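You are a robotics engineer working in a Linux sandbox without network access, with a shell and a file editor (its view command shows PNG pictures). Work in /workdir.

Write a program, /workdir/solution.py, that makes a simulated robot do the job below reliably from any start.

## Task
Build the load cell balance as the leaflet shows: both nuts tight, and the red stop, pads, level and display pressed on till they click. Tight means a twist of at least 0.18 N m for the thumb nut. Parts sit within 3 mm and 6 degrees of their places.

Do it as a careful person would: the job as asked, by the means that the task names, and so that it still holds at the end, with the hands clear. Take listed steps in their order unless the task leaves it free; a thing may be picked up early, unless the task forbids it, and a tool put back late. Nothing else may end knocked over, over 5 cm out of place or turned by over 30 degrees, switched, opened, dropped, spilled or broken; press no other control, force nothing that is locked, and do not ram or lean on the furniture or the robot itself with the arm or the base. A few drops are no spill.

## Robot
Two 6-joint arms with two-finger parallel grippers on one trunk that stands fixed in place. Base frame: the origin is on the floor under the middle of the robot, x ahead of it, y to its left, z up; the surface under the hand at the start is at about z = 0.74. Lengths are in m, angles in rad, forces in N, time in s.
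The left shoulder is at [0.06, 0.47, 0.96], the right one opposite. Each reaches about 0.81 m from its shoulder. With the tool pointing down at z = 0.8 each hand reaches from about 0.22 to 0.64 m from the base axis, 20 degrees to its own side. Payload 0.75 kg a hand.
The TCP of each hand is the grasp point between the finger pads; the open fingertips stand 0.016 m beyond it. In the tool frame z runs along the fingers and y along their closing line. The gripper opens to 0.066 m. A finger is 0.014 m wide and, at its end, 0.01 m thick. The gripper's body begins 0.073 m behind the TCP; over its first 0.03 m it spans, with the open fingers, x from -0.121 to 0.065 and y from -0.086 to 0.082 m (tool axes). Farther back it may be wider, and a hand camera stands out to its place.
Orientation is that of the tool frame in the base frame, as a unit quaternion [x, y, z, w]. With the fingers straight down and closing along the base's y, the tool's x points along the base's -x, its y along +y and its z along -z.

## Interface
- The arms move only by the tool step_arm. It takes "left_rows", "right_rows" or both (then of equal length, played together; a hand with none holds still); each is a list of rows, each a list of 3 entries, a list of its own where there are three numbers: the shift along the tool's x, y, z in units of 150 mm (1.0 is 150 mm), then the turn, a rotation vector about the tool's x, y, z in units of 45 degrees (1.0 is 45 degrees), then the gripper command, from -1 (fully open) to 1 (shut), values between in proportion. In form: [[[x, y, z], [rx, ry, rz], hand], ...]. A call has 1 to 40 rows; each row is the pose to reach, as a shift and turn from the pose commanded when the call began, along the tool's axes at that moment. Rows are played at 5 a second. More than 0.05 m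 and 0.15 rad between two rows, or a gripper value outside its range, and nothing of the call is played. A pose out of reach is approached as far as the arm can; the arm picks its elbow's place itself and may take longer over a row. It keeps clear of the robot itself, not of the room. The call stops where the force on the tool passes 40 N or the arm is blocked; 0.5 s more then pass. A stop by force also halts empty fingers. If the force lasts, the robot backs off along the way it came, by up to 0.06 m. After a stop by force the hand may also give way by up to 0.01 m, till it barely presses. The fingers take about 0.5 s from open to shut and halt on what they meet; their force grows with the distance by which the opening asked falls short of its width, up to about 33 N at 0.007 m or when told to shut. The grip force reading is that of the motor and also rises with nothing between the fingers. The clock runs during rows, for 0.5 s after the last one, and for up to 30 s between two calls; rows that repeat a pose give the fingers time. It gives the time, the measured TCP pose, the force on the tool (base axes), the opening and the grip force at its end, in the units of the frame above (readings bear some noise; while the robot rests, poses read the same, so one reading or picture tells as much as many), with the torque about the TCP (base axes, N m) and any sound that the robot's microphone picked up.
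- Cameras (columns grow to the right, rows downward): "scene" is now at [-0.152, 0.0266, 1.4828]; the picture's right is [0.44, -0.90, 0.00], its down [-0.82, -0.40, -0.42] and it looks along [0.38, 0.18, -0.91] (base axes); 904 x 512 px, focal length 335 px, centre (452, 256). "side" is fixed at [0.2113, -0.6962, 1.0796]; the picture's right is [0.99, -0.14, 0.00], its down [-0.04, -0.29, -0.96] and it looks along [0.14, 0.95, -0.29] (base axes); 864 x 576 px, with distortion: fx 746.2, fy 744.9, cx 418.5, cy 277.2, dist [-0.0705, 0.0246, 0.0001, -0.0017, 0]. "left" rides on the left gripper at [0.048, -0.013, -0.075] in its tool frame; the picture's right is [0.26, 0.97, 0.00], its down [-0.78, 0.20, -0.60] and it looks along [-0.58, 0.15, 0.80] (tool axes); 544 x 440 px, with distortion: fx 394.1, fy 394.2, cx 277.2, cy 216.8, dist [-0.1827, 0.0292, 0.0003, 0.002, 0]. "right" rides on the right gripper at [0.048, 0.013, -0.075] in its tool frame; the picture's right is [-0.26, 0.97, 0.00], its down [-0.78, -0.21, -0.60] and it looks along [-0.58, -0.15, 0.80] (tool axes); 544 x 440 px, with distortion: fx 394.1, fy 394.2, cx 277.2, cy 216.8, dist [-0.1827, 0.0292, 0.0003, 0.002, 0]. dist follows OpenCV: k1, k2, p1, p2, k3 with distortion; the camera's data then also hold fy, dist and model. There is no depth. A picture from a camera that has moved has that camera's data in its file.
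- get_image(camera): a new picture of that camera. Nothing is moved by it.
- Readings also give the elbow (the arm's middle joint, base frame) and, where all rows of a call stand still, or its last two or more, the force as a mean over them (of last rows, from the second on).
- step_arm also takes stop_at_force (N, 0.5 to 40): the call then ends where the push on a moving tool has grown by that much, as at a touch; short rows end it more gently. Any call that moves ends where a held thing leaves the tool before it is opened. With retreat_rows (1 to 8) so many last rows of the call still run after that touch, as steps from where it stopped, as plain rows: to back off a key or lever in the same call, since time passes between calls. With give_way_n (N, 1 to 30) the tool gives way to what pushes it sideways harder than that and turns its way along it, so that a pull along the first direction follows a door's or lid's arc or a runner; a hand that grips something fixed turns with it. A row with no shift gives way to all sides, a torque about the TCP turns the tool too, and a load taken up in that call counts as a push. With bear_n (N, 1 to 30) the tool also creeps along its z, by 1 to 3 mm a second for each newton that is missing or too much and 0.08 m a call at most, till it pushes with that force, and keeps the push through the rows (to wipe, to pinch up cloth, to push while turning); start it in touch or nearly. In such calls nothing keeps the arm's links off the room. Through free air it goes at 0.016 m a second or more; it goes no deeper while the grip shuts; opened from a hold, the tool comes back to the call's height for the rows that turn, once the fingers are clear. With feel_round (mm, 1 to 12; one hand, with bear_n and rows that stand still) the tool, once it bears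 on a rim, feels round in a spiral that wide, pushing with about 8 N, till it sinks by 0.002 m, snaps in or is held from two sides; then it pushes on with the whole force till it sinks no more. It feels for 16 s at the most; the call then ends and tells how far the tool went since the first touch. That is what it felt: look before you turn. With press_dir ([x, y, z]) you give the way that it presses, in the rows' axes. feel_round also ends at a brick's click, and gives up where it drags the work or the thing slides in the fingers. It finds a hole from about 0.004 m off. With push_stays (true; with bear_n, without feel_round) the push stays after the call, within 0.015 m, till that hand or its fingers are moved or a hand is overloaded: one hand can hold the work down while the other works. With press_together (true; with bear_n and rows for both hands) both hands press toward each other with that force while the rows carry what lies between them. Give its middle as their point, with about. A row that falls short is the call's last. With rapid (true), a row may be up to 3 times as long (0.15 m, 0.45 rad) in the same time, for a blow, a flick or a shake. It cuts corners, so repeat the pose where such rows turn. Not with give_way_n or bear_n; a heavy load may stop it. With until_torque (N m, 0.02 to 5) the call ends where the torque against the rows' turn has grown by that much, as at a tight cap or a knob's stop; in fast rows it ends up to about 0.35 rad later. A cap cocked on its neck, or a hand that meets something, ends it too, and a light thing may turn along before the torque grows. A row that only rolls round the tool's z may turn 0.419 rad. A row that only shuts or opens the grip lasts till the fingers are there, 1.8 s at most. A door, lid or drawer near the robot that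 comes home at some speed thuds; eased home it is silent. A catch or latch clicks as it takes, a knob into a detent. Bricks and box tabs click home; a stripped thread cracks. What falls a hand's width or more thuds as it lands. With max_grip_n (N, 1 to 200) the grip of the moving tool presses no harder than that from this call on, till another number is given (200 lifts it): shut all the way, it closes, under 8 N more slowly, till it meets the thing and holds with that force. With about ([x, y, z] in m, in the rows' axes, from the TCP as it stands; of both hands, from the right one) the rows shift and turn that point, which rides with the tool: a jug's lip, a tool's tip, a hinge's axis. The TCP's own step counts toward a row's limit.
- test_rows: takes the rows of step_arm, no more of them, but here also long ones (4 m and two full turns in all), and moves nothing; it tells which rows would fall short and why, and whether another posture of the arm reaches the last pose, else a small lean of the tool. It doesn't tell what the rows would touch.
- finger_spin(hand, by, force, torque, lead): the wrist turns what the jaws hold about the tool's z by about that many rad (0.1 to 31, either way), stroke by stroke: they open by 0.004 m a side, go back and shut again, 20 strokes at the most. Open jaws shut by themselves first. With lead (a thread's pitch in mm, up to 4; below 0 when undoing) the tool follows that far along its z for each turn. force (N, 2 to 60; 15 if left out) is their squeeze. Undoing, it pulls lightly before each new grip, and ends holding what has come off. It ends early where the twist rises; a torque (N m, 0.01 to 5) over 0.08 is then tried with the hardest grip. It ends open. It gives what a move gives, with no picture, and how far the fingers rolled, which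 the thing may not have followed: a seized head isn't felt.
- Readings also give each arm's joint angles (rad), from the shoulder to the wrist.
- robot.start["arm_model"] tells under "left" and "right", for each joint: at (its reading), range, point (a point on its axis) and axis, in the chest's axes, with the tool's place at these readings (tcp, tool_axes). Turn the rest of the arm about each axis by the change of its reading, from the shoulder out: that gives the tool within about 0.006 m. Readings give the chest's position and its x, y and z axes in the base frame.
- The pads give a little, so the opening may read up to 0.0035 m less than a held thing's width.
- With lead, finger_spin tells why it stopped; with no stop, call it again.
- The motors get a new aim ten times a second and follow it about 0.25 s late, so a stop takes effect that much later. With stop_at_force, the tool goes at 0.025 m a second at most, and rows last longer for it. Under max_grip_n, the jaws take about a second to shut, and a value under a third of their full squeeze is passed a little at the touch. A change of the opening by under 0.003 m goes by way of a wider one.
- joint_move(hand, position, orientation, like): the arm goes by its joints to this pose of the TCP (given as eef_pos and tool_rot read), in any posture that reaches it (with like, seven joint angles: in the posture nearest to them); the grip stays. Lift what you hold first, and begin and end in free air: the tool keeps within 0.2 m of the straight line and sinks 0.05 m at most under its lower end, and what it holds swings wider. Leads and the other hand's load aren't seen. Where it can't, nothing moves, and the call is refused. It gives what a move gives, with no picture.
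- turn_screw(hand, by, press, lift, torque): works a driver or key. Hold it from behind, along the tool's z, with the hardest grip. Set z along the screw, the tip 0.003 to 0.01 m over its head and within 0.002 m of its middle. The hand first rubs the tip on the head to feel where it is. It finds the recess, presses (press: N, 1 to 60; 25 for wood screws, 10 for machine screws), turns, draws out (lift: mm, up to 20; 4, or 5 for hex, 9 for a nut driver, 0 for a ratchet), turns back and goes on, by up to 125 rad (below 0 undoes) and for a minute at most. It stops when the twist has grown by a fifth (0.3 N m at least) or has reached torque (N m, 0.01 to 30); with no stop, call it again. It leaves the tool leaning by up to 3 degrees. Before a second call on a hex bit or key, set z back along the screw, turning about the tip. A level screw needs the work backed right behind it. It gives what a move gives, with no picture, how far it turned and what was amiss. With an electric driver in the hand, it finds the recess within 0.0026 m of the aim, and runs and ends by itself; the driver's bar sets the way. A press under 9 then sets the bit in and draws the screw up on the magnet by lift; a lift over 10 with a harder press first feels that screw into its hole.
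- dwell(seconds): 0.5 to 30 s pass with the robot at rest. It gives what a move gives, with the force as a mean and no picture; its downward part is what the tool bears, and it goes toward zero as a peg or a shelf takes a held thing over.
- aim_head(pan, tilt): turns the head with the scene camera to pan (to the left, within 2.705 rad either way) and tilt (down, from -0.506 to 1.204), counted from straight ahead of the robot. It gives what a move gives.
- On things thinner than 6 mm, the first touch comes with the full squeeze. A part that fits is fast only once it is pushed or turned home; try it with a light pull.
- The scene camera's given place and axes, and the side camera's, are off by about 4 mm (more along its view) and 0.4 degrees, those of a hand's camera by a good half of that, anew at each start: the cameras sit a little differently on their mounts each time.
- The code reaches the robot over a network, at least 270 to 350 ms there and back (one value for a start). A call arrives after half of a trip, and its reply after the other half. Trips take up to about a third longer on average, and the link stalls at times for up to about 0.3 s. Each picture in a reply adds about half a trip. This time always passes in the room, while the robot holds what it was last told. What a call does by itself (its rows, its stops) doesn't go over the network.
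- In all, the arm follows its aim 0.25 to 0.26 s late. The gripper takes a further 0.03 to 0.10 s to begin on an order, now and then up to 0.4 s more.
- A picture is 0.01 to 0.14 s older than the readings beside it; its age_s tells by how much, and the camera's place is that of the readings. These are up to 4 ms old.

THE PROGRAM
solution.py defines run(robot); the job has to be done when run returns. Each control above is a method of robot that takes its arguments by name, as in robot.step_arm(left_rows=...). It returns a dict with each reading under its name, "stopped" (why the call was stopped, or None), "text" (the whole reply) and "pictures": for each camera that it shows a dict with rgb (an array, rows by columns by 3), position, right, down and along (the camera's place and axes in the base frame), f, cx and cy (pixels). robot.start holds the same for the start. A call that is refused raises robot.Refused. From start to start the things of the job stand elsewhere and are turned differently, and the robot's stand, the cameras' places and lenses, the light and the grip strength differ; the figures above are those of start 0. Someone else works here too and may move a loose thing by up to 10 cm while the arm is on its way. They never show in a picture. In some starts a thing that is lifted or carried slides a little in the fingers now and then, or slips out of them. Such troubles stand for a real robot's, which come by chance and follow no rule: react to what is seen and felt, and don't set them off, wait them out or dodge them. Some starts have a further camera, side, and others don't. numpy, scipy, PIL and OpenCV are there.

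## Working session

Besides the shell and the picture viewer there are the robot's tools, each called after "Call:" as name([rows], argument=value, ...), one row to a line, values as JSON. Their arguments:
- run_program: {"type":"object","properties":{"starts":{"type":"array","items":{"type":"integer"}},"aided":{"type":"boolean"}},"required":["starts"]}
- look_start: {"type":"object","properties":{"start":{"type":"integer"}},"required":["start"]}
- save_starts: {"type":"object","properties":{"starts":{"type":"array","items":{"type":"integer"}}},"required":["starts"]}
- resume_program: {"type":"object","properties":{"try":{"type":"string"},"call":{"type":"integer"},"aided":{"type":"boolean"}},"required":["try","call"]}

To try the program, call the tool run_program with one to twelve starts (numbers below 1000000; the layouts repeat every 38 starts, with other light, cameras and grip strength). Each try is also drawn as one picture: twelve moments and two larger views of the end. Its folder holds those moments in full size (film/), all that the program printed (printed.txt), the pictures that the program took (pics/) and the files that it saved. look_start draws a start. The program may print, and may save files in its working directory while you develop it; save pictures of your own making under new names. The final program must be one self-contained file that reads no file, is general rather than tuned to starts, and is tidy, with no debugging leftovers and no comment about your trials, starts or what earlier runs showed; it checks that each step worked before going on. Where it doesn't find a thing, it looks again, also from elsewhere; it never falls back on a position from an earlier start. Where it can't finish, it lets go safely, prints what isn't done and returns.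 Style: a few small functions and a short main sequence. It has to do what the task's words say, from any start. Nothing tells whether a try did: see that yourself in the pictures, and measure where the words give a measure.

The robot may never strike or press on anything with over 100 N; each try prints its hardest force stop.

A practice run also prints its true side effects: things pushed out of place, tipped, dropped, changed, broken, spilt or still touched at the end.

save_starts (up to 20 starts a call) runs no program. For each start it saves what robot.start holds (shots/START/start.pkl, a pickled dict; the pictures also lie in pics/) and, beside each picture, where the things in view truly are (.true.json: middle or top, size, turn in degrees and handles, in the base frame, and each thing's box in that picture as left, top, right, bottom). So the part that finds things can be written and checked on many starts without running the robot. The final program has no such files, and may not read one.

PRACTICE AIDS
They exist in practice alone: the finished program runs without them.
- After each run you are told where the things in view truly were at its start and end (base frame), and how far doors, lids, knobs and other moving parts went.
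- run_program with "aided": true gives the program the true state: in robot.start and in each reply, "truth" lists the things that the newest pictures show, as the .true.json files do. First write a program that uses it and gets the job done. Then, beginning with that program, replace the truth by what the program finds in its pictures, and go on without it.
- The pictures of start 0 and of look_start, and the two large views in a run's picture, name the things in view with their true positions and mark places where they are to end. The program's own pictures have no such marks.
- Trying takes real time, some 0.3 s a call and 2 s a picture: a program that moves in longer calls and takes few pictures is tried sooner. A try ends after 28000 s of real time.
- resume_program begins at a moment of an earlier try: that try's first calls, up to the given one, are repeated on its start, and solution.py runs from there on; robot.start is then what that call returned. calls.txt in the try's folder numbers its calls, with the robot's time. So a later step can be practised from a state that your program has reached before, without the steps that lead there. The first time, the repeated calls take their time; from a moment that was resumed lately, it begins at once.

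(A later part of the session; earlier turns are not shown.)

```bash
cd /workdir; cat src/c_parts.py src/d_arm.py
```

```text
# ---------------------------------------------------------------- the shapes of things
# An edge point is a row: place, direction, outward direction, and the mix of R, G, B that is
# greater inside than outside, with a 1 after it where either side may be the greater.

BRIGHT, DARK, EITHER = (0.5, 0.2, 0.3, 0), (-0.33, -0.33, -0.33, 0), (0.33, 0.33, 0.33, 1)
RED, BLUE, WARM, LIME = (1, -1, 0, 0), (-0.5, -0.5, 1, 0), (1, -0.4, -0.6, 0), (0, 0.8, -1, 0)


def polygon(corners, step=2.0):
    """Points and outward normals along a polygon given anticlockwise."""
    corners, rows = np.array(corners, float), []
    for a, b in zip(corners, np.roll(corners, -1, 0)):
        length = norm(b - a)
        x, y = (b - a) / length
        rows += [[*(a + s * np.array([x, y])), y, -x] for s in np.linspace(1.2, length - 1.2, max(2, int(length / step)))]
    return np.array(rows)


def rectangle(length, width, x=0, step=2.0):
    return polygon(np.array([(-1, -1), (1, -1), (1, 1), (-1, 1)]) * (length / 2, width / 2) + (x, 0), step)


def circle(radius, x=0, y=0, count=32):
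    """A negative radius makes a hole."""
    angles = np.arange(count) * 2 * np.pi / count
    out = np.c_[np.cos(angles), np.sin(angles)]
    return np.c_[radius * out + (x, y), out]


def flat(line, z, colour):
    zero = np.zeros(len(line))
    return np.c_[line[:, :2], z + zero, -line[:, 3], line[:, 2], zero, line[:, 2:], zero, np.tile(colour, (len(line), 1))]


def prism(line, low, high, colour, eye):
    """The level edges of an upright body that bound it as seen from the eye."""
    facing = ((eye[:2] - line[:, :2]) * line[:, 2:]).sum(1) > 0
    top, foot = flat(line[facing != (eye[2] > high)], high, colour), flat(line[facing != (eye[2] < low)], low, colour)
    top[:, 8], foot[:, 8] = 1, -1
    return np.vstack([top, foot])


def cylinder(radius, low, high, colour, eye, x=0, y=0, count=32):
    towards = eye[:2] - (x, y)
    angles = np.arctan2(*towards[::-1]) + np.array([-1, 1]) * np.arccos(min(1, radius / norm(towards)))
    flanks = [[x + radius * np.cos(a), y + radius * np.sin(a), z, 0, 0, 1, np.cos(a), np.sin(a), 0, *colour]
              for a in angles for z in np.arange(low + 1.5, high - 1, 3)]
    return np.vstack([prism(circle(radius, x, y, count), low, high, colour, eye), *flanks])


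PLATE_TOP = 14.0
STUD, PEG, RING, BRACKETS = (22.1, 83.1), (22.1, -22.9), (-54.8, -94.9), (-53.8, 70.2)
BRACKET = np.array([(21.6, 12.1), (21.6, 35.6), (-21.6, 35.6), (-21.6, 12.1),
                    (-18.6, 12.1), (-18.6, 32.6), (18.6, 32.6), (18.6, 12.1)])
PLATE_RIM = flat(rectangle(169.5, 249.5, step=5), -1.2, BRIGHT)
BRACKET_RIMS = np.vstack([polygon(side * BRACKET + BRACKETS, 3) for side in (1, -1)])


def plate_shape(eye):
    """The base, from the middle of its top face."""
    return np.vstack([PLATE_RIM, prism(BRACKET_RIMS, 0, 4.1, DARK, eye),
                      prism(circle(14.5, *RING), 0, 4.6, DARK, eye), prism(circle(-11.4, *RING), 0, 4.6, DARK, eye)])


FINGERTIP = 16.0


def finger_shape(gap):
    """The edges that a hand's camera sees of its fingers, in the tool's frame."""
    lines = [((-1.6, -0.35, 15.9), (8.1, -0.35, 15.9), (0, -1, 0.3), 8),
             ((-1.6, -0.35, 15.9), (-19.3, 4.5, -34.1), (0, -1, 0), 20),
             ((8.1, 2.3, 15.9), (14.3, 14.8, -14.1), (1, 0, 1), 16)]
    rows = np.array([[*point, *np.subtract(b, a) / norm(np.subtract(b, a)), *out]
                     for a, b, out, count in lines for point in np.linspace(a, b, count + 2)[1:-1]])
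    rows[:, 1] += gap / 2
    rows = np.vstack([rows, rows * ((1, -1, 1) * 3)])
    return lambda eye: np.c_[rows, np.tile(DARK, (len(rows), 1))]


BLADE = np.array([(-1.6, -0.4, 15.9), (8.1, -0.4, 15.9), (8.1, 2.3, 15.9), (-23.2, 5.5, -45), (-23.2, 27, -45),
                  (20.7, 3, -45), (20.7, 27.6, -45)])
KNUCKLE = np.array([(x, y, z) for x, z in ((24.8, -38), (0, -45), (20, -62)) for y in (4.5, 30)])


def finger_bodies(gap):
    return [(body + (0, gap / 2, 0)) * (1, side, 1) for body in (BLADE, KNUCKLE) for side in (1, -1)]


def block(length, width, height, x=0, y=0):
    return np.array(list(itertools.product((x - length / 2, x + length / 2), (y - width / 2, y + width / 2), (0, height))))


def drum(radius, height, x=0, y=0):
    return np.array([(*point, z) for point in circle(radius * 1.04, x, y, 12)[:, :2] for z in (0, height)])


def holes(x, z, radii, colour):
    """The stud's hole at x and the pins' holes beside it."""
    return np.vstack([flat(circle(radii[abs(k)], x + 15 * k, 0, 14), z, colour) for k in (-1, 0, 1)])


def grip(width, x=0, z=9, yaw=0):
    """Where the fingers pinch a part, and how wide it is there."""
    return rz(yaw) @ at(x, 0, z), width


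@dataclass(eq=False)
class Kind:
    """A kind of part.  Its frame lies in the middle of its foot, with x along it."""
    name: str
    bodies: list        # convex bodies that hold it
    shape: object       # eye -> edge points
    grips: list
    paint: dict         # colours -> the share of its footprint that they cover from afar
    turns: int = 24     # how many ways round it fits
    guises: int = 1     # how many more ways round it looks alike from afar

    @property
    def corners(self):
        return np.vstack(self.bodies)

    @property
    def headings(self):
        return [rz(k * np.pi / 12) for k in range(0, 24 // self.turns, 2)]

    @cached_property
    def sole(self):
        """Points all over its underside."""
        feet = [body[body[:, 2] == 0] for body in self.bodies]
        return np.unique([(a + share * (b - a)).round() for foot in feet for a, b in itertools.combinations(foot, 2)
                          for share in np.linspace(0, 1, int(norm(b - a) / 15) + 2)], axis=0)


QUARTERS = [rz(k * np.pi / 2) for k in range(4)]
CROSS = polygon([apply(turn, (x, y, 0))[:2] for turn in QUARTERS for x, y in ((55, -12), (55, 12), (12, 12))], 3)
CARRIER_PEGS = [turn @ at(46, 0, 9) for turn in QUARTERS]
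SPACER_TOP = np.vstack([flat(rectangle(46, 26), 11.8, BLUE), holes(0, 11.6, (3.9, 2.9), (0, 0, -1, 0))])
NUT_RIM, NUT_BORE = circle(12.75, count=48), flat(circle(3.7, count=16), 13.7, (-1, 0.4, 0.6, 0))
CELL_TOP = np.vstack([flat(rectangle(152, 28, step=3), 22.6, EITHER), flat(rectangle(42, 21.5, step=3), 22.9, EITHER),
                      holes(-53, 22.7, (3.5, 2.5), DARK)])
CARRIER_TOP = np.vstack([holes(0, 8.7, (3.7, 2.7), DARK),
                         *[flat(circle(2.7, *peg[:2, 3], 12), 15.4, BRIGHT) for peg in CARRIER_PEGS]])
DISPLAY_TOP = np.vstack([flat(rectangle(40, 22, -8), 21.4, BRIGHT), flat(circle(5.5, 22, 0, 20), 22, RED)])
PAN_RIM, PAN_FLOOR = flat(circle(66, count=120), 26, EITHER), flat(circle(59.2, count=80), 8, BRIGHT)


def nut_shape(eye):
    return np.vstack([prism(NUT_RIM, 4.4, 14, WARM, eye), flat(NUT_RIM[NUT_RIM[:, 2:] @ eye[:2] > 13], 14, EITHER), NUT_BORE])


def pan_shape(eye):
    return np.vstack([PAN_RIM, PAN_FLOOR[PAN_FLOOR[:, 6:8] @ eye[:2] < 56 + 0.3 * eye[2]]])


STOP = Kind("red stop", [drum(8, 12)], lambda eye: cylinder(7.85, 0.5, 10.5, RED, eye), [grip(16)], {"red": 1})
SPACER = Kind("spacer", [block(46, 26, 12)], lambda eye: SPACER_TOP, [grip(26), grip(46, yaw=np.pi / 2)], {"blue": 1}, 2)
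CELL = Kind("load cell", [block(152, 28, 23), block(34, 6, 43, 53), drum(3, 51, 53)], lambda eye: CELL_TOP,
            [grip(28, x, 12, yaw) for x in (-10, 10) for yaw in (0, np.pi)], {"grey white": 1, "white": 0.15}, 1, 2)
NUT = Kind("thumb nut", [drum(13, 14)], nut_shape, [grip(26, z=10.5)], {"brass": 1})
CARRIER = Kind("carrier", [block(110, 24, 9), block(24, 110, 9), *[drum(3, 16, *peg[:2, 3]) for peg in CARRIER_PEGS]],
               lambda eye: np.vstack([prism(CROSS, 0.3, 8.7, DARK, eye), CARRIER_TOP]),
               [grip(24, -25, 8, yaw) for yaw in (0, np.pi / 2)], {"black": 1}, 2, 2)
PAD = Kind("pad", [drum(7, 19)], lambda eye: cylinder(6.85, 0.5, 18, WARM, eye), [grip(14, z=11)], {"orange": 1})
LEVEL = Kind("level", [drum(11, 16)], lambda eye: np.vstack([cylinder(11, 0.5, 15, EITHER, eye), flat(circle(9), 16, LIME)]),
             [grip(22, z=13)], {"white lime": 1, "lime": 0.15})
DISPLAY = Kind("display", [block(64, 36, 22)], lambda eye: np.vstack([prism(rectangle(64, 36), 0.5, 20, DARK, eye), DISPLAY_TOP]),
               [grip(36, 0, 13, yaw) for yaw in (0, np.pi)], {"black grey white red lime": 1, "black": 0.3, "white lime": 0.1, "red": 0.01}, 1, 2)
PAN = Kind("pan", [drum(66, 26)], pan_shape, [(at(0, side * 62.5, 18) @ rx(-side * 0.25), 2) for side in (1, -1)],
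           {"grey white": 1})
BASE = Kind("base", [block(170, 250, PLATE_TOP)], plate_shape, [], {"white": 1}, 1, 2)
PLATE_BODIES = [block(170, 250, 0), drum(3, 41, *STUD), block(4, 34, 19, *STUD), drum(3, 6, *PEG),
                drum(14.5, 5, *RING), block(43, 71, 4, *BRACKETS)]


@dataclass(eq=False)
class Thing:
    kind: Kind
    pose: np.ndarray

    @property
    def bodies(self):
        return [apply(self.pose, body) for body in self.kind.bodies]


@lru_cache
def hand_points(gap):
    """Points on the side of a gripper that faces its work."""
    fingers = [(x * (7.5 + 20 * back), side * (gap / 2 + y * (10 + 16 * back)), FINGERTIP - 61 * back)
               for back in np.linspace(0, 1, 6) for x in (-1, 0, 1) for y in (0, 0.5, 1) for side in (1, -1)]
    slabs = [(-30, 30, 87, -70), (40, 67, 25, -66), (-122, -40, 27, -85)]
    return np.array(fingers + [(x, y, z) for x0, x1, wide, z in slabs for x in np.linspace(x0, x1, 7)
                               for y in np.linspace(-wide, wide, wide // 7 + 1)])


# ---------------------------------------------------------------- the arms

UPPER_ARM, FOREARM, HAND = 305.9, 300.1, 199.7
OPEN = 66.0
STRAIGHTEST = 0.2    # the least bend of the elbow
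WRIST_STIFFNESS = 10.0   # N m for each rad that the roll trails its command
DOWN = ry(np.pi)
LAG = np.array([[-2.3, -10, -13, -2.5, -3.5, -2.5], [2.3, -6, -1, 1.2, 3.5, 3]]) / 1000   # command less angle, each way
LAG_SPREAD = np.array([2, 15, 6, 2, 4, 2]) / 1000
LAG_GAIN = np.array([0.12, 0.5, 0.3, 0.12, 0.3, 0.12])
WIGGLE = np.array([0, 0, 0, 0, 0, 0.008])   # keeps fine commands out of the controller's dead band
MOUNT_SPREAD = [2] * 3 + [0.003] * 3
ERROR_SPREAD = np.r_[0.04, 0.02, 0.02, 0.07, 0.07, 0.03, MOUNT_SPREAD, 12, 12, 6, 0.006, 0.006, 0.01]


def forward(q):
    """The tool's pose from the shoulder."""
    return (rz(q[0]) @ ry(q[1]) @ at(z=UPPER_ARM) @ ry(q[2]) @ at(z=FOREARM)
            @ rz(q[3]) @ ry(q[4]) @ rz(q[5]) @ at(z=HAND))


def joints(pose, least=0.0):
    """The joint angles that put the tool at a pose from the shoulder, or as near as the elbow allows."""
    x, y, z = wrist = pose[:3, 3] - HAND * pose[:3, 2]
    elbow = np.arccos(np.clip((wrist @ wrist - UPPER_ARM ** 2 - FOREARM ** 2) / (2 * UPPER_ARM * FOREARM), -1, np.cos(least)))
    lift = np.arctan2(np.hypot(x, y), z) - np.arctan2(FOREARM * np.sin(elbow), UPPER_ARM + FOREARM * np.cos(elbow))
    swing = np.arctan2(y, x)
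    r = (rz(swing) @ ry(lift + elbow)).T @ pose
    return np.array([swing, lift, elbow, np.arctan2(r[1, 2], r[0, 2]), np.arccos(np.clip(r[2, 2], -1, 1)),
                     np.arctan2(r[2, 1], -r[2, 0])])


class Arm:
    """One arm.  Its poses are the true ones: it corrects for its joints' offsets and friction."""

    def __init__(self, robot, side):
        self.robot, self.side, self.sign = robot, side, 1 if side == "left" else -1
        self.shoulder = at(*1000 * (np.array(robot.start["chest position"]) + robot.start["arm_model"][side]["point"][1]))
        self.error = np.zeros(18)   # of the joints, the camera's mount and the shoulder's pose
        self.doubt = np.diag(ERROR_SPREAD ** 2)
        self.lag, self.opening = LAG.copy(), OPEN
        self.parked = self.calibrated = self.clicked = False
        self.read(robot.start)
        self.command = self.q
        self.mount = inv(self.shoulder @ forward(self.q)) @ View(robot.start["pictures"][side]).pose

    def read(self, reply):
        turn = Rotation.from_quat(reply[self.side + "_tool_rot"]).as_matrix()
        self.q = joints(inv(self.shoulder) @ frame(turn, 1000 * np.array(reply[self.side + "_eef_pos"])))
        self.gap, self.reply = 1000 * reply[self.side + "_finger_gap"], reply
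        for sound in re.findall(r"snap|pop", "".join(re.findall(r"heard:.*", reply["text"]))):
            self.clicked = sound == "snap"

    def poses(self, error, q=None):
        """The tool's and the camera's pose, given these errors."""
        tool = self.shoulder @ nudge(error[12:]) @ forward((self.q if q is None else q) + error[:6])
        return tool, tool @ nudge(error[6:12]) @ self.mount

    @property
    def tool(self):
        return self.poses(self.error)[0]

    def solve(self, pose):
        return joints(inv(self.shoulder @ nudge(self.error[12:])) @ pose, STRAIGHTEST) - self.error[:6]

    def reaches(self, pose):
        return self.solve(pose)[2] + self.error[2] > STRAIGHTEST + 0.01

    def strain(self, pose):
        """How awkward a pose is for the arm; infinite where it is out of reach."""
        q = self.solve(pose) + self.error[:6]
        if not (STRAIGHTEST + 0.13 < q[2] < 2.5 and abs(q[3]) < 1.3 and 0.3 < q[4] < 2.05 and abs(q[5]) < 2.85):
            return np.inf
        return 12 * max(0, 0.8 - q[2]) ** 2 + 0.05 * q[5] ** 2

    def call(self, control, **arguments):
        try:
            self.read(getattr(self.robot, control)(**arguments))
        except self.robot.Refused as refusal:
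            raise Trouble("the robot refused a move: %s" % refusal)

    def rest(self):
        """Sets the command anew where the arm stands, after a call that left it unknown."""
        pose = self.shoulder @ forward(self.q)
        self.command = self.q
        self.call("joint_move", hand=self.side, position=list(pose[:3, 3] / 1000),
                  orientation=list(Rotation.from_matrix(pose[:3, :3]).as_quat()), like=self.reply[self.side + "_joint angles"])

    def play(self, commands, **options):
        """Sends joint commands as rows, with rows put between those that lie too far apart."""
        poses = [forward(self.command)]
        for a, b in zip([self.command, *commands], commands):
            step = twist(inv(forward(a)) @ forward(b))
            count = int(max(norm(step[:3]) / 45, norm(step[3:]) / 0.135)) + 1
            poses += [forward(q) for q in np.linspace(a, b, count + 1)[1:]]
        for k in range(0, len(poses) - 1, 40):
            steps = [twist(inv(poses[k]) @ pose) for pose in poses[k + 1:k + 41]]
            rows = [[list(s[:3] / 150), list(s[3:] / (np.pi / 4)), 1 - 2 * self.opening / OPEN] for s in steps]
            self.call("step_arm", **{self.side + "_rows": rows}, **options)
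            self.command = joints(poses[k + len(rows)])
            if stopped := self.reply["stopped"]:
                self.rest()
                raise (Trouble if "left the tool" in stopped else Blocked)("the arm was " + stopped.split(";")[0])

    def lags(self, q):
        """Command less angle for each way that the joints turn, with the arm's weight to be lifted."""
        lags = self.lag.copy()
        lags[0, 1] -= 0.025 * np.sin(q[1]) + 0.019 * np.sin(q[1] + q[2])
        return lags

    def follow(self, path, free=True, finely=False):
        """Goes through joint angles, each command leading by the lag for the way its joint turns."""
        commands, last = [], self.q
        for goal in path:
            way, lags = (goal > last).astype(int), self.lags(goal)
            lead = np.where(goal == last, lags.mean(0), lags[way, range(6)])
            if not commands:
                count = abs(last + lead - self.command).max() / (0.008 if finely else 0.04)
                commands += list(np.linspace(self.command, last + lead, int(count + 0.8) + 1)[1:])
            commands.append(goal + lead)
            turning, last = goal != last, goal
        if finely:
            commands = [command + WIGGLE * (-1) ** k for k, command in enumerate(commands + commands[-1:] * 2)]
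        self.play(commands + [last + lead])
        if free:
            self.lag[way, range(6)] += turning * LAG_GAIN * np.clip(last - self.q, -0.015, 0.015)
            self.lag = np.clip(self.lag, LAG - LAG_SPREAD, LAG + LAG_SPREAD)

    def line(self, start, goal, step, gently=True):
        """Joint angles along a straight line, `step` mm apart and, if gently, closer at its end."""
        way = twist(inv(start) @ goal)
        count = int(max(norm(way[:3]) / step, norm(way[3:]) / 0.12, gently)) + 1
        shares = np.r_[np.arange(1, count), [count - 0.4, count - 0.1] * gently, count] / count
        return [self.solve(between(start, goal, share)) for share in shares]

    def move(self, goal, step=30, free=True):
        self.follow(self.line(self.tool, goal, step), free)

    def creep(self, goal, free=True):
        """A short and exact move, made with the elbow and the forearm still where the tilt allows."""
        def miss(q):
            return twist(inv(at(*goal[:3, 3])) @ self.poses(self.error, q)[0] @ inv(goal) @ at(*goal[:3, 3]))
        used = np.eye(6)[[0, 1, 4, 5]]
        slopes = np.array([miss(self.q + joint / 1e4) - miss(self.q) for joint in used]).T * 1e4
        turn = np.linalg.solve(slopes[[0, 1, 2, 5]], -miss(self.q)[[0, 1, 2, 5]]) @ used
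        if norm(miss(self.q + turn)[3:]) > 0.022 or abs(turn).max() > 0.04:
            turn = self.solve(goal) - self.q
        self.follow([self.q + share * turn for share in np.linspace(0, 1, int(abs(turn).max() / 0.012) + 3)[1:]], free, True)

    def settle(self, goal, within):
        """Creeps again and again while the tool rests beside its goal, rising only if it must."""
        for _ in range(5):
            *beside, above = (self.tool - goal)[:3, 3]
            if norm(beside) > within or abs(above) > max(2 * within, 1.8):
                self.creep(at(z=min(0, above - 0.3) if above > -1.5 else 1) @ goal)

    def relax(self, share=0.5):
        """Stops pushing on whatever the tool touches; with a share of 1, it just stays in touch."""
        lags = self.lags(self.q)
        lead = lags.mean(0)
        lead[1] = np.interp(share, [0, 1], lags[:, 1])
        self.play(np.linspace(self.command, self.q + lead, 3)[1:])

    def roll(self, angle, step, **options):
        """Rolls the wrist to an angle; tells whether it got there without a stop."""
        turn = angle - self.command[5]
        turns = np.linspace(0, turn, int(abs(turn) / step) + 2)[1:]
        rows = [[[0, 0, 0], [0, 0, turn / (np.pi / 4)], 1 - 2 * self.opening / OPEN] for turn in turns]
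        self.call("step_arm", **{self.side + "_rows": rows}, **options)
        self.command, stopped = np.r_[self.command[:5], angle], self.reply["stopped"]
        if stopped:
            self.rest()
        return not stopped

    def grip(self, opening, **options):
        self.opening = min(opening, OPEN)
        self.play([self.command] * 2, **options)

    def look(self):
        """A picture from the hand, at the camera's true pose and with the fingers marked."""
        view = View(self.robot.get_image(camera=self.side)["pictures"][self.side])
        self.q = joints(inv(self.shoulder) @ view.pose @ inv(self.mount))
        view.pose = self.poses(self.error)[1]
        for body in finger_bodies(self.gap):
            view.hide(apply(self.tool, body))
        return view

    def learn(self, view, fit, truly, spread):
        """Corrects the arm's errors by a fit of something whose pose is known (None: its fingers)."""
        seen, error = inv(view.pose) @ fit.pose, self.error

        def miss(error):
            tool, camera = self.poses(error)
            return twist(inv(camera @ seen) @ (tool if truly is None else truly))
        noise = inv(fit.sharpness + 1e-4 * np.eye(6)) + np.diag(np.square(spread))
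        for _ in range(3):
            slopes = np.array([(miss(error + step) - miss(error)) / step.sum() for step in np.diag(ERROR_SPREAD / 1000)]).T
            surprise = miss(error) + slopes @ (self.error - error)
            weight = inv(slopes @ self.doubt @ slopes.T + noise)
            gain = self.doubt @ slopes.T @ weight
            error = self.error - gain @ surprise
        likely = fit.share > 0.6 and surprise @ weight @ surprise < 30 + fit.hits * (fit.share > 0.8)
        if likely:
            self.error, self.doubt = error, self.doubt - gain @ slopes @ self.doubt
            view.pose = self.poses(error)[1]
        return likely
```

```bash
cd /workdir; cat src/e_plan.py src/f_move.py src/g_survey.py
```

```text
# ---------------------------------------------------------------- planning

CELL_SIZE, MAP_CORNER, MAP_SHAPE = 3.0, np.array([150, -560]), (410, 240)
PINCH = np.array([1.5, 0, 10])   # the point between the pads that is set on a grip
LEANS = np.radians([0, 2.5, 5, 7.5, 10, 15, 20, 25, 30, 35, 40, -8, -16])
SKEWS = 0, -0.3, 0.3, -0.55, 0.55
RETAKE = 2.5                     # the cost of setting a part down and taking it anew


def cells(points):
    """Column and row on the map of the bench."""
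    return np.clip(np.round((np.asarray(points)[..., :2] - MAP_CORNER) / CELL_SIZE).astype(np.int32), 0,
                   np.array(MAP_SHAPE[::-1]) - 1)


def widen(image, mm):
    return cv2.dilate(image, cv2.getStructuringElement(cv2.MORPH_ELLIPSE, (2 * round(mm / CELL_SIZE) + 1,) * 2))


def overlap(heights, points):
    """How deep the points reach into what stands on the bench."""
    column, row = cells(points).T
    return (heights[row, column] - points[:, 2]).max()


@dataclass
class Grasp:
    arm: Arm
    hold: np.ndarray   # the tool's pose in the part's frame
    width: float
    lean: float
    skew: float = 0    # of the fingers to the part's sides, before they shut

    @property
    def opening(self):
        return min(OPEN, (self.width + 14 * abs(np.sin(self.skew))) / np.cos(self.skew) + 14)


def grasps(arms, kind):
    for arm, (place, width), lean in itertools.product(arms, kind.grips, LEANS):
        rise = 7.5 * abs(np.sin(lean)) + 6 * (np.cos(lean) - 1)
        pinch = PINCH * (kind is not NUT, 1, 1)
        yield Grasp(arm, place @ at(z=rise) @ ry(-lean) @ DOWN @ at(*-pinch), width, lean)


class Room:
    """The room that the bench leaves a hand that is to handle a thing, now or some steps ahead."""

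    def __init__(self, bench, thing, ahead=0):
        self.known = np.full(MAP_SHAPE, TABLE, np.float32)
        for body in sorted(bench.bodies(thing, ahead), key=lambda body: body[:, 2].max()):
            cv2.fillConvexPoly(self.known, cv2.convexHull(cells(body)), body[:, 2].max())
        self.close, self.clutter = widen(self.known, 4), widen(bench.clutter, 6)
        self.wide = np.maximum(widen(self.known, 12), self.clutter)

    def best(self, grasp, kind, pose, rise=20):
        """The cost of holding a part at a pose, and that pose turned the best way round."""
        points, best = hand_points(grasp.opening), (np.inf, None)
        margins = np.where(points[:, 2:] < -20, (0, 0, 6), 0)
        for turn in range(kind.turns):
            turned = pose @ rz(2 * np.pi * turn / kind.turns + grasp.skew)
            tool = turned @ grasp.hold
            cost = grasp.arm.strain(tool)
            if cost < best[0]:
                hand = apply(tool, points) - margins
                cost += grasp.arm.strain(at(z=rise) @ tool) + np.clip(overlap(self.wide, hand) / 15, 0, 4)
                if cost < best[0] and overlap(self.close, hand) < 0:
                    best = cost, turned
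        return best

    def free_spots(self, kind, near):
        """Poses on the bench, well apart and nearest first, at which a part can be set down."""
        radius = norm(kind.corners[:, :2], axis=1).max()
        taken = widen(np.maximum(self.known, self.clutter), radius + 18) > TABLE + 1
        points = np.argwhere(~taken)[:, ::-1] * CELL_SIZE + MAP_CORNER
        spots = []
        while len(points) and len(spots) < 8:
            spots.append(points[norm(points - near, axis=1).argmin()])
            points = points[norm(points - spots[-1], axis=1) > 60]
        return [at(*spot, TABLE) @ turn for spot in spots for turn in kind.headings]


class Plan:
    """How a part gets to its seat: in one go, or by way of a spot where it can be taken anew."""

    def __init__(self, bench, thing):
        self.bench, self.thing, self.kind = bench, thing, thing.kind
        ahead, self.step = next((k, step) for k, step in enumerate(bench.to_do) if step.kind is thing.kind)
        self.due, self.room, self.options = ahead == 0, Room(bench, thing, ahead), list(grasps(bench.arms, thing.kind))

    def holds(self, ahead):
        """The ways to take the part where it lies, cheapest first: cost, grasp and the part's pose as grasped."""
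        room, holds = Room(self.bench, self.thing, ahead), []
        for grasp, skew in itertools.product(self.options, SKEWS if self.kind in (SPACER, CELL, DISPLAY) else (0,)):
            cost, pose = room.best(replace(grasp, skew=skew), self.kind, self.thing.pose)
            holds.append((cost + 2.5 * grasp.lean ** 2 + 12 * abs(skew), replace(grasp, skew=skew), pose))
        return sorted(holds, key=lambda hold: hold[0])

    def hemmed_in(self):
        """Whether the next step would make the part much harder to take."""
        near = norm((self.thing.pose - self.bench.seat(self.bench.to_do[0]))[:2, 3]) < 220
        return near and self.holds(1)[0][0] > self.holds(0)[0][0] + RETAKE

    def put(self, grasp):
        cost, pose = self.room.best(grasp, self.kind, self.bench.seat(self.step), self.step.depth + 12)
        return cost + (100 if self.kind is NUT else 4) * grasp.lean ** 2 + 60 * max(0, grasp.lean - 0.42) ** 2, pose

    @cached_property
    def puts(self):
        return np.array([self.put(grasp)[0] for grasp in self.options])

    @cached_property
    def stages(self):
        """Spots for setting the part down, each with the cost of going on from there."""
        spots = self.room.free_spots(self.kind, self.bench.plate[:2, 3])
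        if self.due:
            on_base = [self.bench.plate @ at(x, y) @ turn for x, y in ((-58, -30), (-70, -20), (-70, 0)) for turn in self.kind.headings]
            spots += [spot for spot in on_base if overlap(self.room.close, apply(spot, self.kind.sole)) < 1]
        useful = [(put, grasp) for put, grasp in zip(self.puts, self.options) if put < self.puts.min() + RETAKE]
        stages = [(RETAKE + min(put + self.room.best(grasp, self.kind, spot)[0] for put, grasp in useful), spot)
                  for spot in spots if useful]
        return sorted(stages, key=lambda stage: stage[0])

    def onward(self, grasp, bound=np.inf):
        """The cost of going on with a grasp, the part's next pose, and whether that is its seat."""
        best = (*self.put(grasp), True) if self.due else (np.inf, None, False)
        if min(best[0], bound) > self.puts.min() + RETAKE:
            for rest, spot in self.stages:
                if rest < min(best[0], bound):
                    cost, pose = self.room.best(grasp, self.kind, spot)
                    best = min(best, (rest + cost, pose, False), key=lambda option: option[0])
        return best

    def take(self):
        """The cost of the best way to take the part, and its grasp."""
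        best = np.inf, None
        for cost, grasp, pose in self.holds(0):
            if cost < best[0]:
                cost += self.onward(replace(grasp, skew=0), best[0] - cost)[0]
            if cost < best[0]:
                best = cost, replace(grasp, hold=inv(self.thing.pose) @ pose @ grasp.hold)
        return best


def choose(bench, thorough):
    """The plan and grasp for the handiest part that is due, after any that this one would hem in."""
    options = []
    for plan in (Plan(bench, thing) for thing in bench.loose):
        urgent = thorough and plan.hemmed_in()
        if urgent or plan.due:
            cost, grasp = plan.take()
            options.append((cost + 50 * plan.due - 100 * urgent, plan, grasp))
    cost, plan, grasp = min(options, key=lambda option: option[0], default=(np.inf, None, None))
    if grasp is None:
        raise Trouble("no %s is to be seen within reach" % bench.to_do[0].kind.name)
    return plan, grasp

# ---------------------------------------------------------------- getting about

PLATE_SPREAD = [0.3] * 3 + [0.0015] * 3


def routes(arm, goal):
    """Straight ways from the tool to a goal, with the wrist rolling evenly, early or late."""
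    start = arm.tool
    first, last = arm.solve(start), arm.solve(goal)
    count = int(max(norm((goal - start)[:3, 3]) / 28, abs(last - first).max() / 0.12)) + 2
    for pace in (lambda s: s), (lambda s: 1 - (1 - s) ** 3), (lambda s: s ** 3):
        yield [frame(arm.poses(arm.error, first + np.r_[[s] * 5, pace(s)] * (last - first))[0][:3, :3],
                     (start + s * (goal - start))[:3, 3]) for s in np.linspace(0, 1, count)]


def travel(bench, arm, goal, floor=TABLE + 30):
    """Goes to a goal, lifting the hand and its load just clear of what lies between."""
    room, points = Room(bench, bench.held and bench.held[0]), hand_points(OPEN)
    if bench.held:
        thing, grasp = bench.held
        points = np.vstack([hand_points(grasp.width), apply(inv(grasp.hold), thing.kind.sole)])
    route = min(routes(arm, goal), key=lambda route: sum(max(0, overlap(room.wide, apply(pose, points)) - 30)
                                                         for pose in route) / len(route))
    heights = np.maximum(np.minimum(room.wide, np.maximum(widen(room.known, 12), TABLE + 60)) + 14, floor)
    needs = [max(0, overlap(heights, apply(pose, points))) for pose in route]
    route = [at(z=min(max(needs[:k + 2]), max(needs[max(0, k - 1):]))) @ pose for k, pose in enumerate(route)]
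    arm.parked = False
    arm.follow([*arm.line(arm.tool, route[0], 25, gently=False), *map(arm.solve, route[1:-1]), *arm.line(route[-1], goal, 25)])


def park(bench, arm):
    if not arm.parked:
        travel(bench, arm, at(*arm.shoulder[:3, 3] + (280, 0, 60)) @ DOWN, TABLE + 140)
        arm.parked = True


def call_up(bench, arm):
    """Makes room for one arm to work."""
    bench.arm = arm
    for other in bench.arms:
        if other is not arm:
            park(bench, other)


def view_from(bench, arm, target, back, side, height):
    """A picture with a target in its clear part, from a place on the way to the arm's shoulder."""
    way = target[:2] - arm.shoulder[:2, 3]
    ahead = at(*arm.shoulder[:2, 3], TABLE) @ rz(np.arctan2(way[1], way[0]))
    place = apply(ahead, (min(norm(way), 600) - back, side, height))
    x, y, z = target - place
    call_up(bench, arm)
    travel(bench, arm, at(*place) @ rz(np.arctan2(y, x)) @ ry(0.42 - np.arctan2(np.hypot(x, y) + 48, 75 - z)) @ DOWN,
           TABLE + min(height, 140) - 25)
    return arm.look()


def calibrate(bench, arm):
    """Learns an arm's errors from pictures of its own fingers and of the base."""
    plate, fingers, plates = bench.plate, 0, 0
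    for place in (70, 0, 190), (60, 100, 130), (180, 0, 130), (60, -100, 130), (70, 0, 110):
        view = view_from(bench, arm, plate[:3, 3], *place)
        fit = view.fit(plate_shape, plate, [25] * 3 + [0.1] * 3, 60, (0,) if plates else (-0.06, 0, 0.06))
        note("calib", view, BASE, fit, plate)
        plates += fit.hits > 80 and arm.learn(view, fit, plate, PLATE_SPREAD)
        if fingers < 2:
            view.free[3:-3, 3:-3] = 1
            fit = view.fit(finger_shape(arm.gap), view.pose @ inv(nudge(arm.error[6:12]) @ arm.mount), MOUNT_SPREAD, 24)
            fingers += fit.share > 0.8 and arm.learn(view, fit, None, PLATE_SPREAD)
    say("calibrated", arm.side, plates, fingers, arm.error[:6] * 1000, arm.error[6:9], arm.error[12:15])
    if plates < 3 or not fingers:
        raise Trouble("the %s hand cannot make out the base" % arm.side)
    arm.calibrated = True


# ---------------------------------------------------------------- surveying the bench

MAP_POINTS = np.dstack(np.meshgrid(*map(np.arange, MAP_SHAPE[::-1]))) * CELL_SIZE + MAP_CORNER


def from_above(view, image, z):
    """What a picture shows of each cell of the map, at a height."""
    return sample(image, view.project(np.dstack([MAP_POINTS, np.full(MAP_SHAPE, z)])))


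def colours_of(view):
    """Masks of the picture by colour, with the green of the bench as the measure."""
    logs = np.log(view.image + 8)
    tint = np.dstack([logs[..., 0] - logs[..., 1], logs[..., 1] - logs[..., 2], logs.mean(2)])
    bench = from_above(view, tint, TABLE).reshape(-1, 3)
    red, yellow, light = np.moveaxis(tint - np.median(bench[(bench[:, 0] < -0.09) & (bench[:, 1] > 0.03)], 0), 2, 0)
    hue, strength = np.degrees(np.arctan2(yellow, red)), np.hypot(red, yellow)

    def hues(low, high, least):
        return (hue > low) & (hue < high) & (strength > least)
    green = (strength < 0.085) & (abs(light + 0.1) < 0.8)
    masks = {"red": hues(-20, 17, 0.45), "orange": hues(17, 46, 0.4), "brass": hues(46, 75, 0.35),
             "lime": hues(70, 130, 0.15) & (light > 0.15), "blue": hues(-150, -95, 0.3), "grey": strength < 0.33,
             "black": (light < -0.4) & (strength < 0.4), "white": (light > 0.25) & (red < 0.3) & (yellow > -0.3)}
    return {"green": green * view.free, **{name: (mask & ~green) * view.free for name, mask in masks.items()}}


def stencil(bodies, grow):
    """A kernel on the map's grid that covers the bodies' footprint and a margin round it."""
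    half = int(max(norm(body[:, :2], axis=1).max() for body in bodies) / CELL_SIZE) + 10
    fine = np.zeros((6 * half + 3,) * 2, np.uint8)
    for body in bodies:
        cv2.fillConvexPoly(fine, cv2.convexHull(np.round(body[:, :2] * 3 / CELL_SIZE + 3 * half + 1).astype(np.int32)), 1)
    near = cv2.distanceTransform(1 - fine, cv2.DIST_L2, 5) * CELL_SIZE / 3 <= grow
    return cv2.resize(near.astype(np.float32), None, fx=1 / 3, fy=1 / 3, interpolation=cv2.INTER_AREA)


def matches(view, colours, kind, ground):
    """The poses on the bench at which a kind of part shows, best first, with their scores."""
    height = kind.bodies[0][:, 2].max()
    layers = [(from_above(view, np.minimum(sum(colours[name] for name in names.split()), 1), TABLE + height / 2), share)
              for names, share in kind.paint.items()]
    ground, scores = from_above(view, ground, TABLE + height / 2), []
    yaws = [0] if kind.turns == 24 else np.arange(0, 2 * np.pi / kind.turns / kind.guises, np.pi / 30)
    for yaw in yaws:
        bodies = Thing(kind, rz(yaw)).bodies
        inside, ring = stencil(bodies, 0), stencil(bodies, 0.4 * height + 10) - stencil(bodies, 0.4 * height + 3)
        shares = [np.minimum(cv2.filter2D(layer, -1, inside / inside.sum()) / share, 1) for layer, share in layers]
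        scores.append(np.prod(shares, 0) * cv2.filter2D(ground, -1, ring / ring.sum()) ** 2)
    score, turn, found = np.max(scores, 0), np.argmax(scores, 0), []
    while score.max() > 0.12 and len(found) < 8:
        cell = np.unravel_index(score.argmax(), MAP_SHAPE)
        found.append((score[cell], at(*MAP_POINTS[cell], TABLE) @ rz(yaws[turn[cell]])))
        cv2.circle(score, cell[::-1], int(4 + norm(kind.corners[:, :2], axis=1).max() / CELL_SIZE), 0, -1)
    return found


def find_base(view):
    colours = colours_of(view)
    fits = [view.fit(plate_shape, pose @ at(z=PLATE_TOP) @ rz(turn), [8, 8, 0.1, 0.001, 0.001, 0.1])
            for score, pose in matches(view, colours, BASE, colours["green"])[:1] if score > 0.4 for turn in (0, np.pi)]
    if not fits:
        raise Trouble("the base is not to be seen")

    def darkness(fit):
        return -sample(view.image, view.project(apply(fit.pose, prism(BRACKET_RIMS, 0, 4, DARK, np.zeros(3))[:, :3]))[None]).mean()
    pose = max(fits, key=darkness).pose
    return at(*pose[:2, 3], TABLE + PLATE_TOP) @ rz(yaw_of(pose))


def find_parts(bench, view, kinds):
    """The loose parts of these kinds that may show in a picture, with their scores."""
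    for thing in bench.built.values():
        for body in thing.bodies:
            view.hide(body, 1)
    colours, unknown = colours_of(view), view.free.copy()
    view.hide(apply(bench.plate, PLATE_BODIES[0]), 1)
    ground = np.maximum.reduce([colours["green"], colours["white"] * (1 - view.free), 1 - unknown])
    colours.update({name: colours[name] * view.free for name in ("white", "grey")})
    for kind in kinds:
        for score, pose in matches(view, colours, kind, ground):
            sightline = (view.pose - pose)[:3, 3]
            raised = at(*sightline * PLATE_TOP / sightline[2]) @ pose
            on_base = (abs((inv(bench.plate) @ raised)[:2, 3]) < PLATE_BODIES[0].max(0)[:2]).all()
            doubts = sum(norm((pose - miss.pose)[:2, 3]) < 20 for miss in bench.misses if miss.kind is kind)
            yield score * 0.6 ** doubts, Thing(kind, raised if on_base else pose)


def find_clutter(bench, view):
    """How high the things that are no part of the job can be at the most."""
    for body in bench.bodies():
        view.hide(body, 2)
    green = colours_of(view)["green"]
    other = cv2.morphologyEx(view.free - green, cv2.MORPH_OPEN, np.ones((2, 2)))
    solid = np.cumprod([from_above(view, other, TABLE + z) > 0.5 for z in range(4, 240, 12)], 0)
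    off_bench = np.cumsum(from_above(view, green, TABLE) > 0.5, 1) < 3
    return (TABLE + np.where(off_bench, 2, 12 * solid.sum(0))).astype(np.float32)


class Bench:
    """What is known of the bench, and the arms that work at it."""

    def __init__(self, robot):
        self.robot, self.arms = robot, [Arm(robot, "left"), Arm(robot, "right")]
        self.plate, self.clutter = None, np.full(MAP_SHAPE, TABLE, np.float32)
        self.loose, self.built = [], {}
        self.held = None    # a loose thing and its grasp
        self.taken_from = None
        self.arm = None     # the arm that worked last
        self.misses = []    # things that were not where they seemed to be

    @property
    def to_do(self):
        return [step for step in STEPS if step.name not in self.built]

    def bodies(self, but=None, ahead=0):
        things = [thing for thing in [*self.loose, *self.built.values()] if thing is not but]
        things += [Thing(step.kind, self.seat(step)) for step in self.to_do[:ahead]]
        base = [] if self.plate is None else [apply(self.plate, body) for body in PLATE_BODIES]
        return base + [body for thing in things for body in thing.bodies]

    def seat(self, step):
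        if step.host in self.built:
            return self.built[step.host].pose @ step.place
        return next((self.seat(host) for host in STEPS if host.name == step.host), self.plate) @ step.place

    def allow_for_sliding(self, spread):
        """Doubts the arms' poses anew, since they are reckoned from a base that may have slid."""
        for arm in self.arms:
            link = inv(arm.shoulder) @ self.plate
            change = np.array([twist(link @ nudge(step) @ inv(link)) for step in np.diag([1, 1, 0.1, 0, 0, 0.01]) * spread])
            arm.doubt[12:, 12:] += change.T @ change

    def head_picture(self, pan):
        for arm in self.arms:
            park(self, arm)
        self.robot.aim_head(pan=pan, tilt=0.9)
        return self.robot.get_image(camera="scene")["pictures"]["scene"]

    def views(self, picture):
        """The view from the head, then views from the hands."""
        yield View(picture)
        for arm, (x, y) in itertools.product(self.arms, [(100, 60), (-40, 60), (60, 330)]):
            if arm.calibrated:
                yield view_from(self, arm, self.plate[:3, 3] + (x, arm.sign * y, 0), 130, 0, 230)

    def survey(self, pan, needed):
        """Finds the parts that are still to be mounted, looking on till one of the needed kind shows."""
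        picture, found = self.head_picture(pan), []
        if self.plate is None:
            self.plate = find_base(View(picture))
        counts = Counter(step.kind for step in self.to_do)
        for view in self.views(picture):
            found += find_parts(self, view, counts)
            if any(score > 0.35 and thing.kind is needed for score, thing in found):
                break
        self.loose = []
        for score, thing in sorted(found, key=lambda match: -match[0]):
            if counts[thing.kind] and all(norm((thing.pose - other.pose)[:2, 3]) > 20 for other in self.loose):
                counts[thing.kind] -= 1
                self.loose.append(thing)
                say("found", thing.kind.name, round(score, 2), thing.pose[:3, 3].round(), round(np.degrees(yaw_of(thing.pose))))
        self.clutter = find_clutter(self, View(picture))
```

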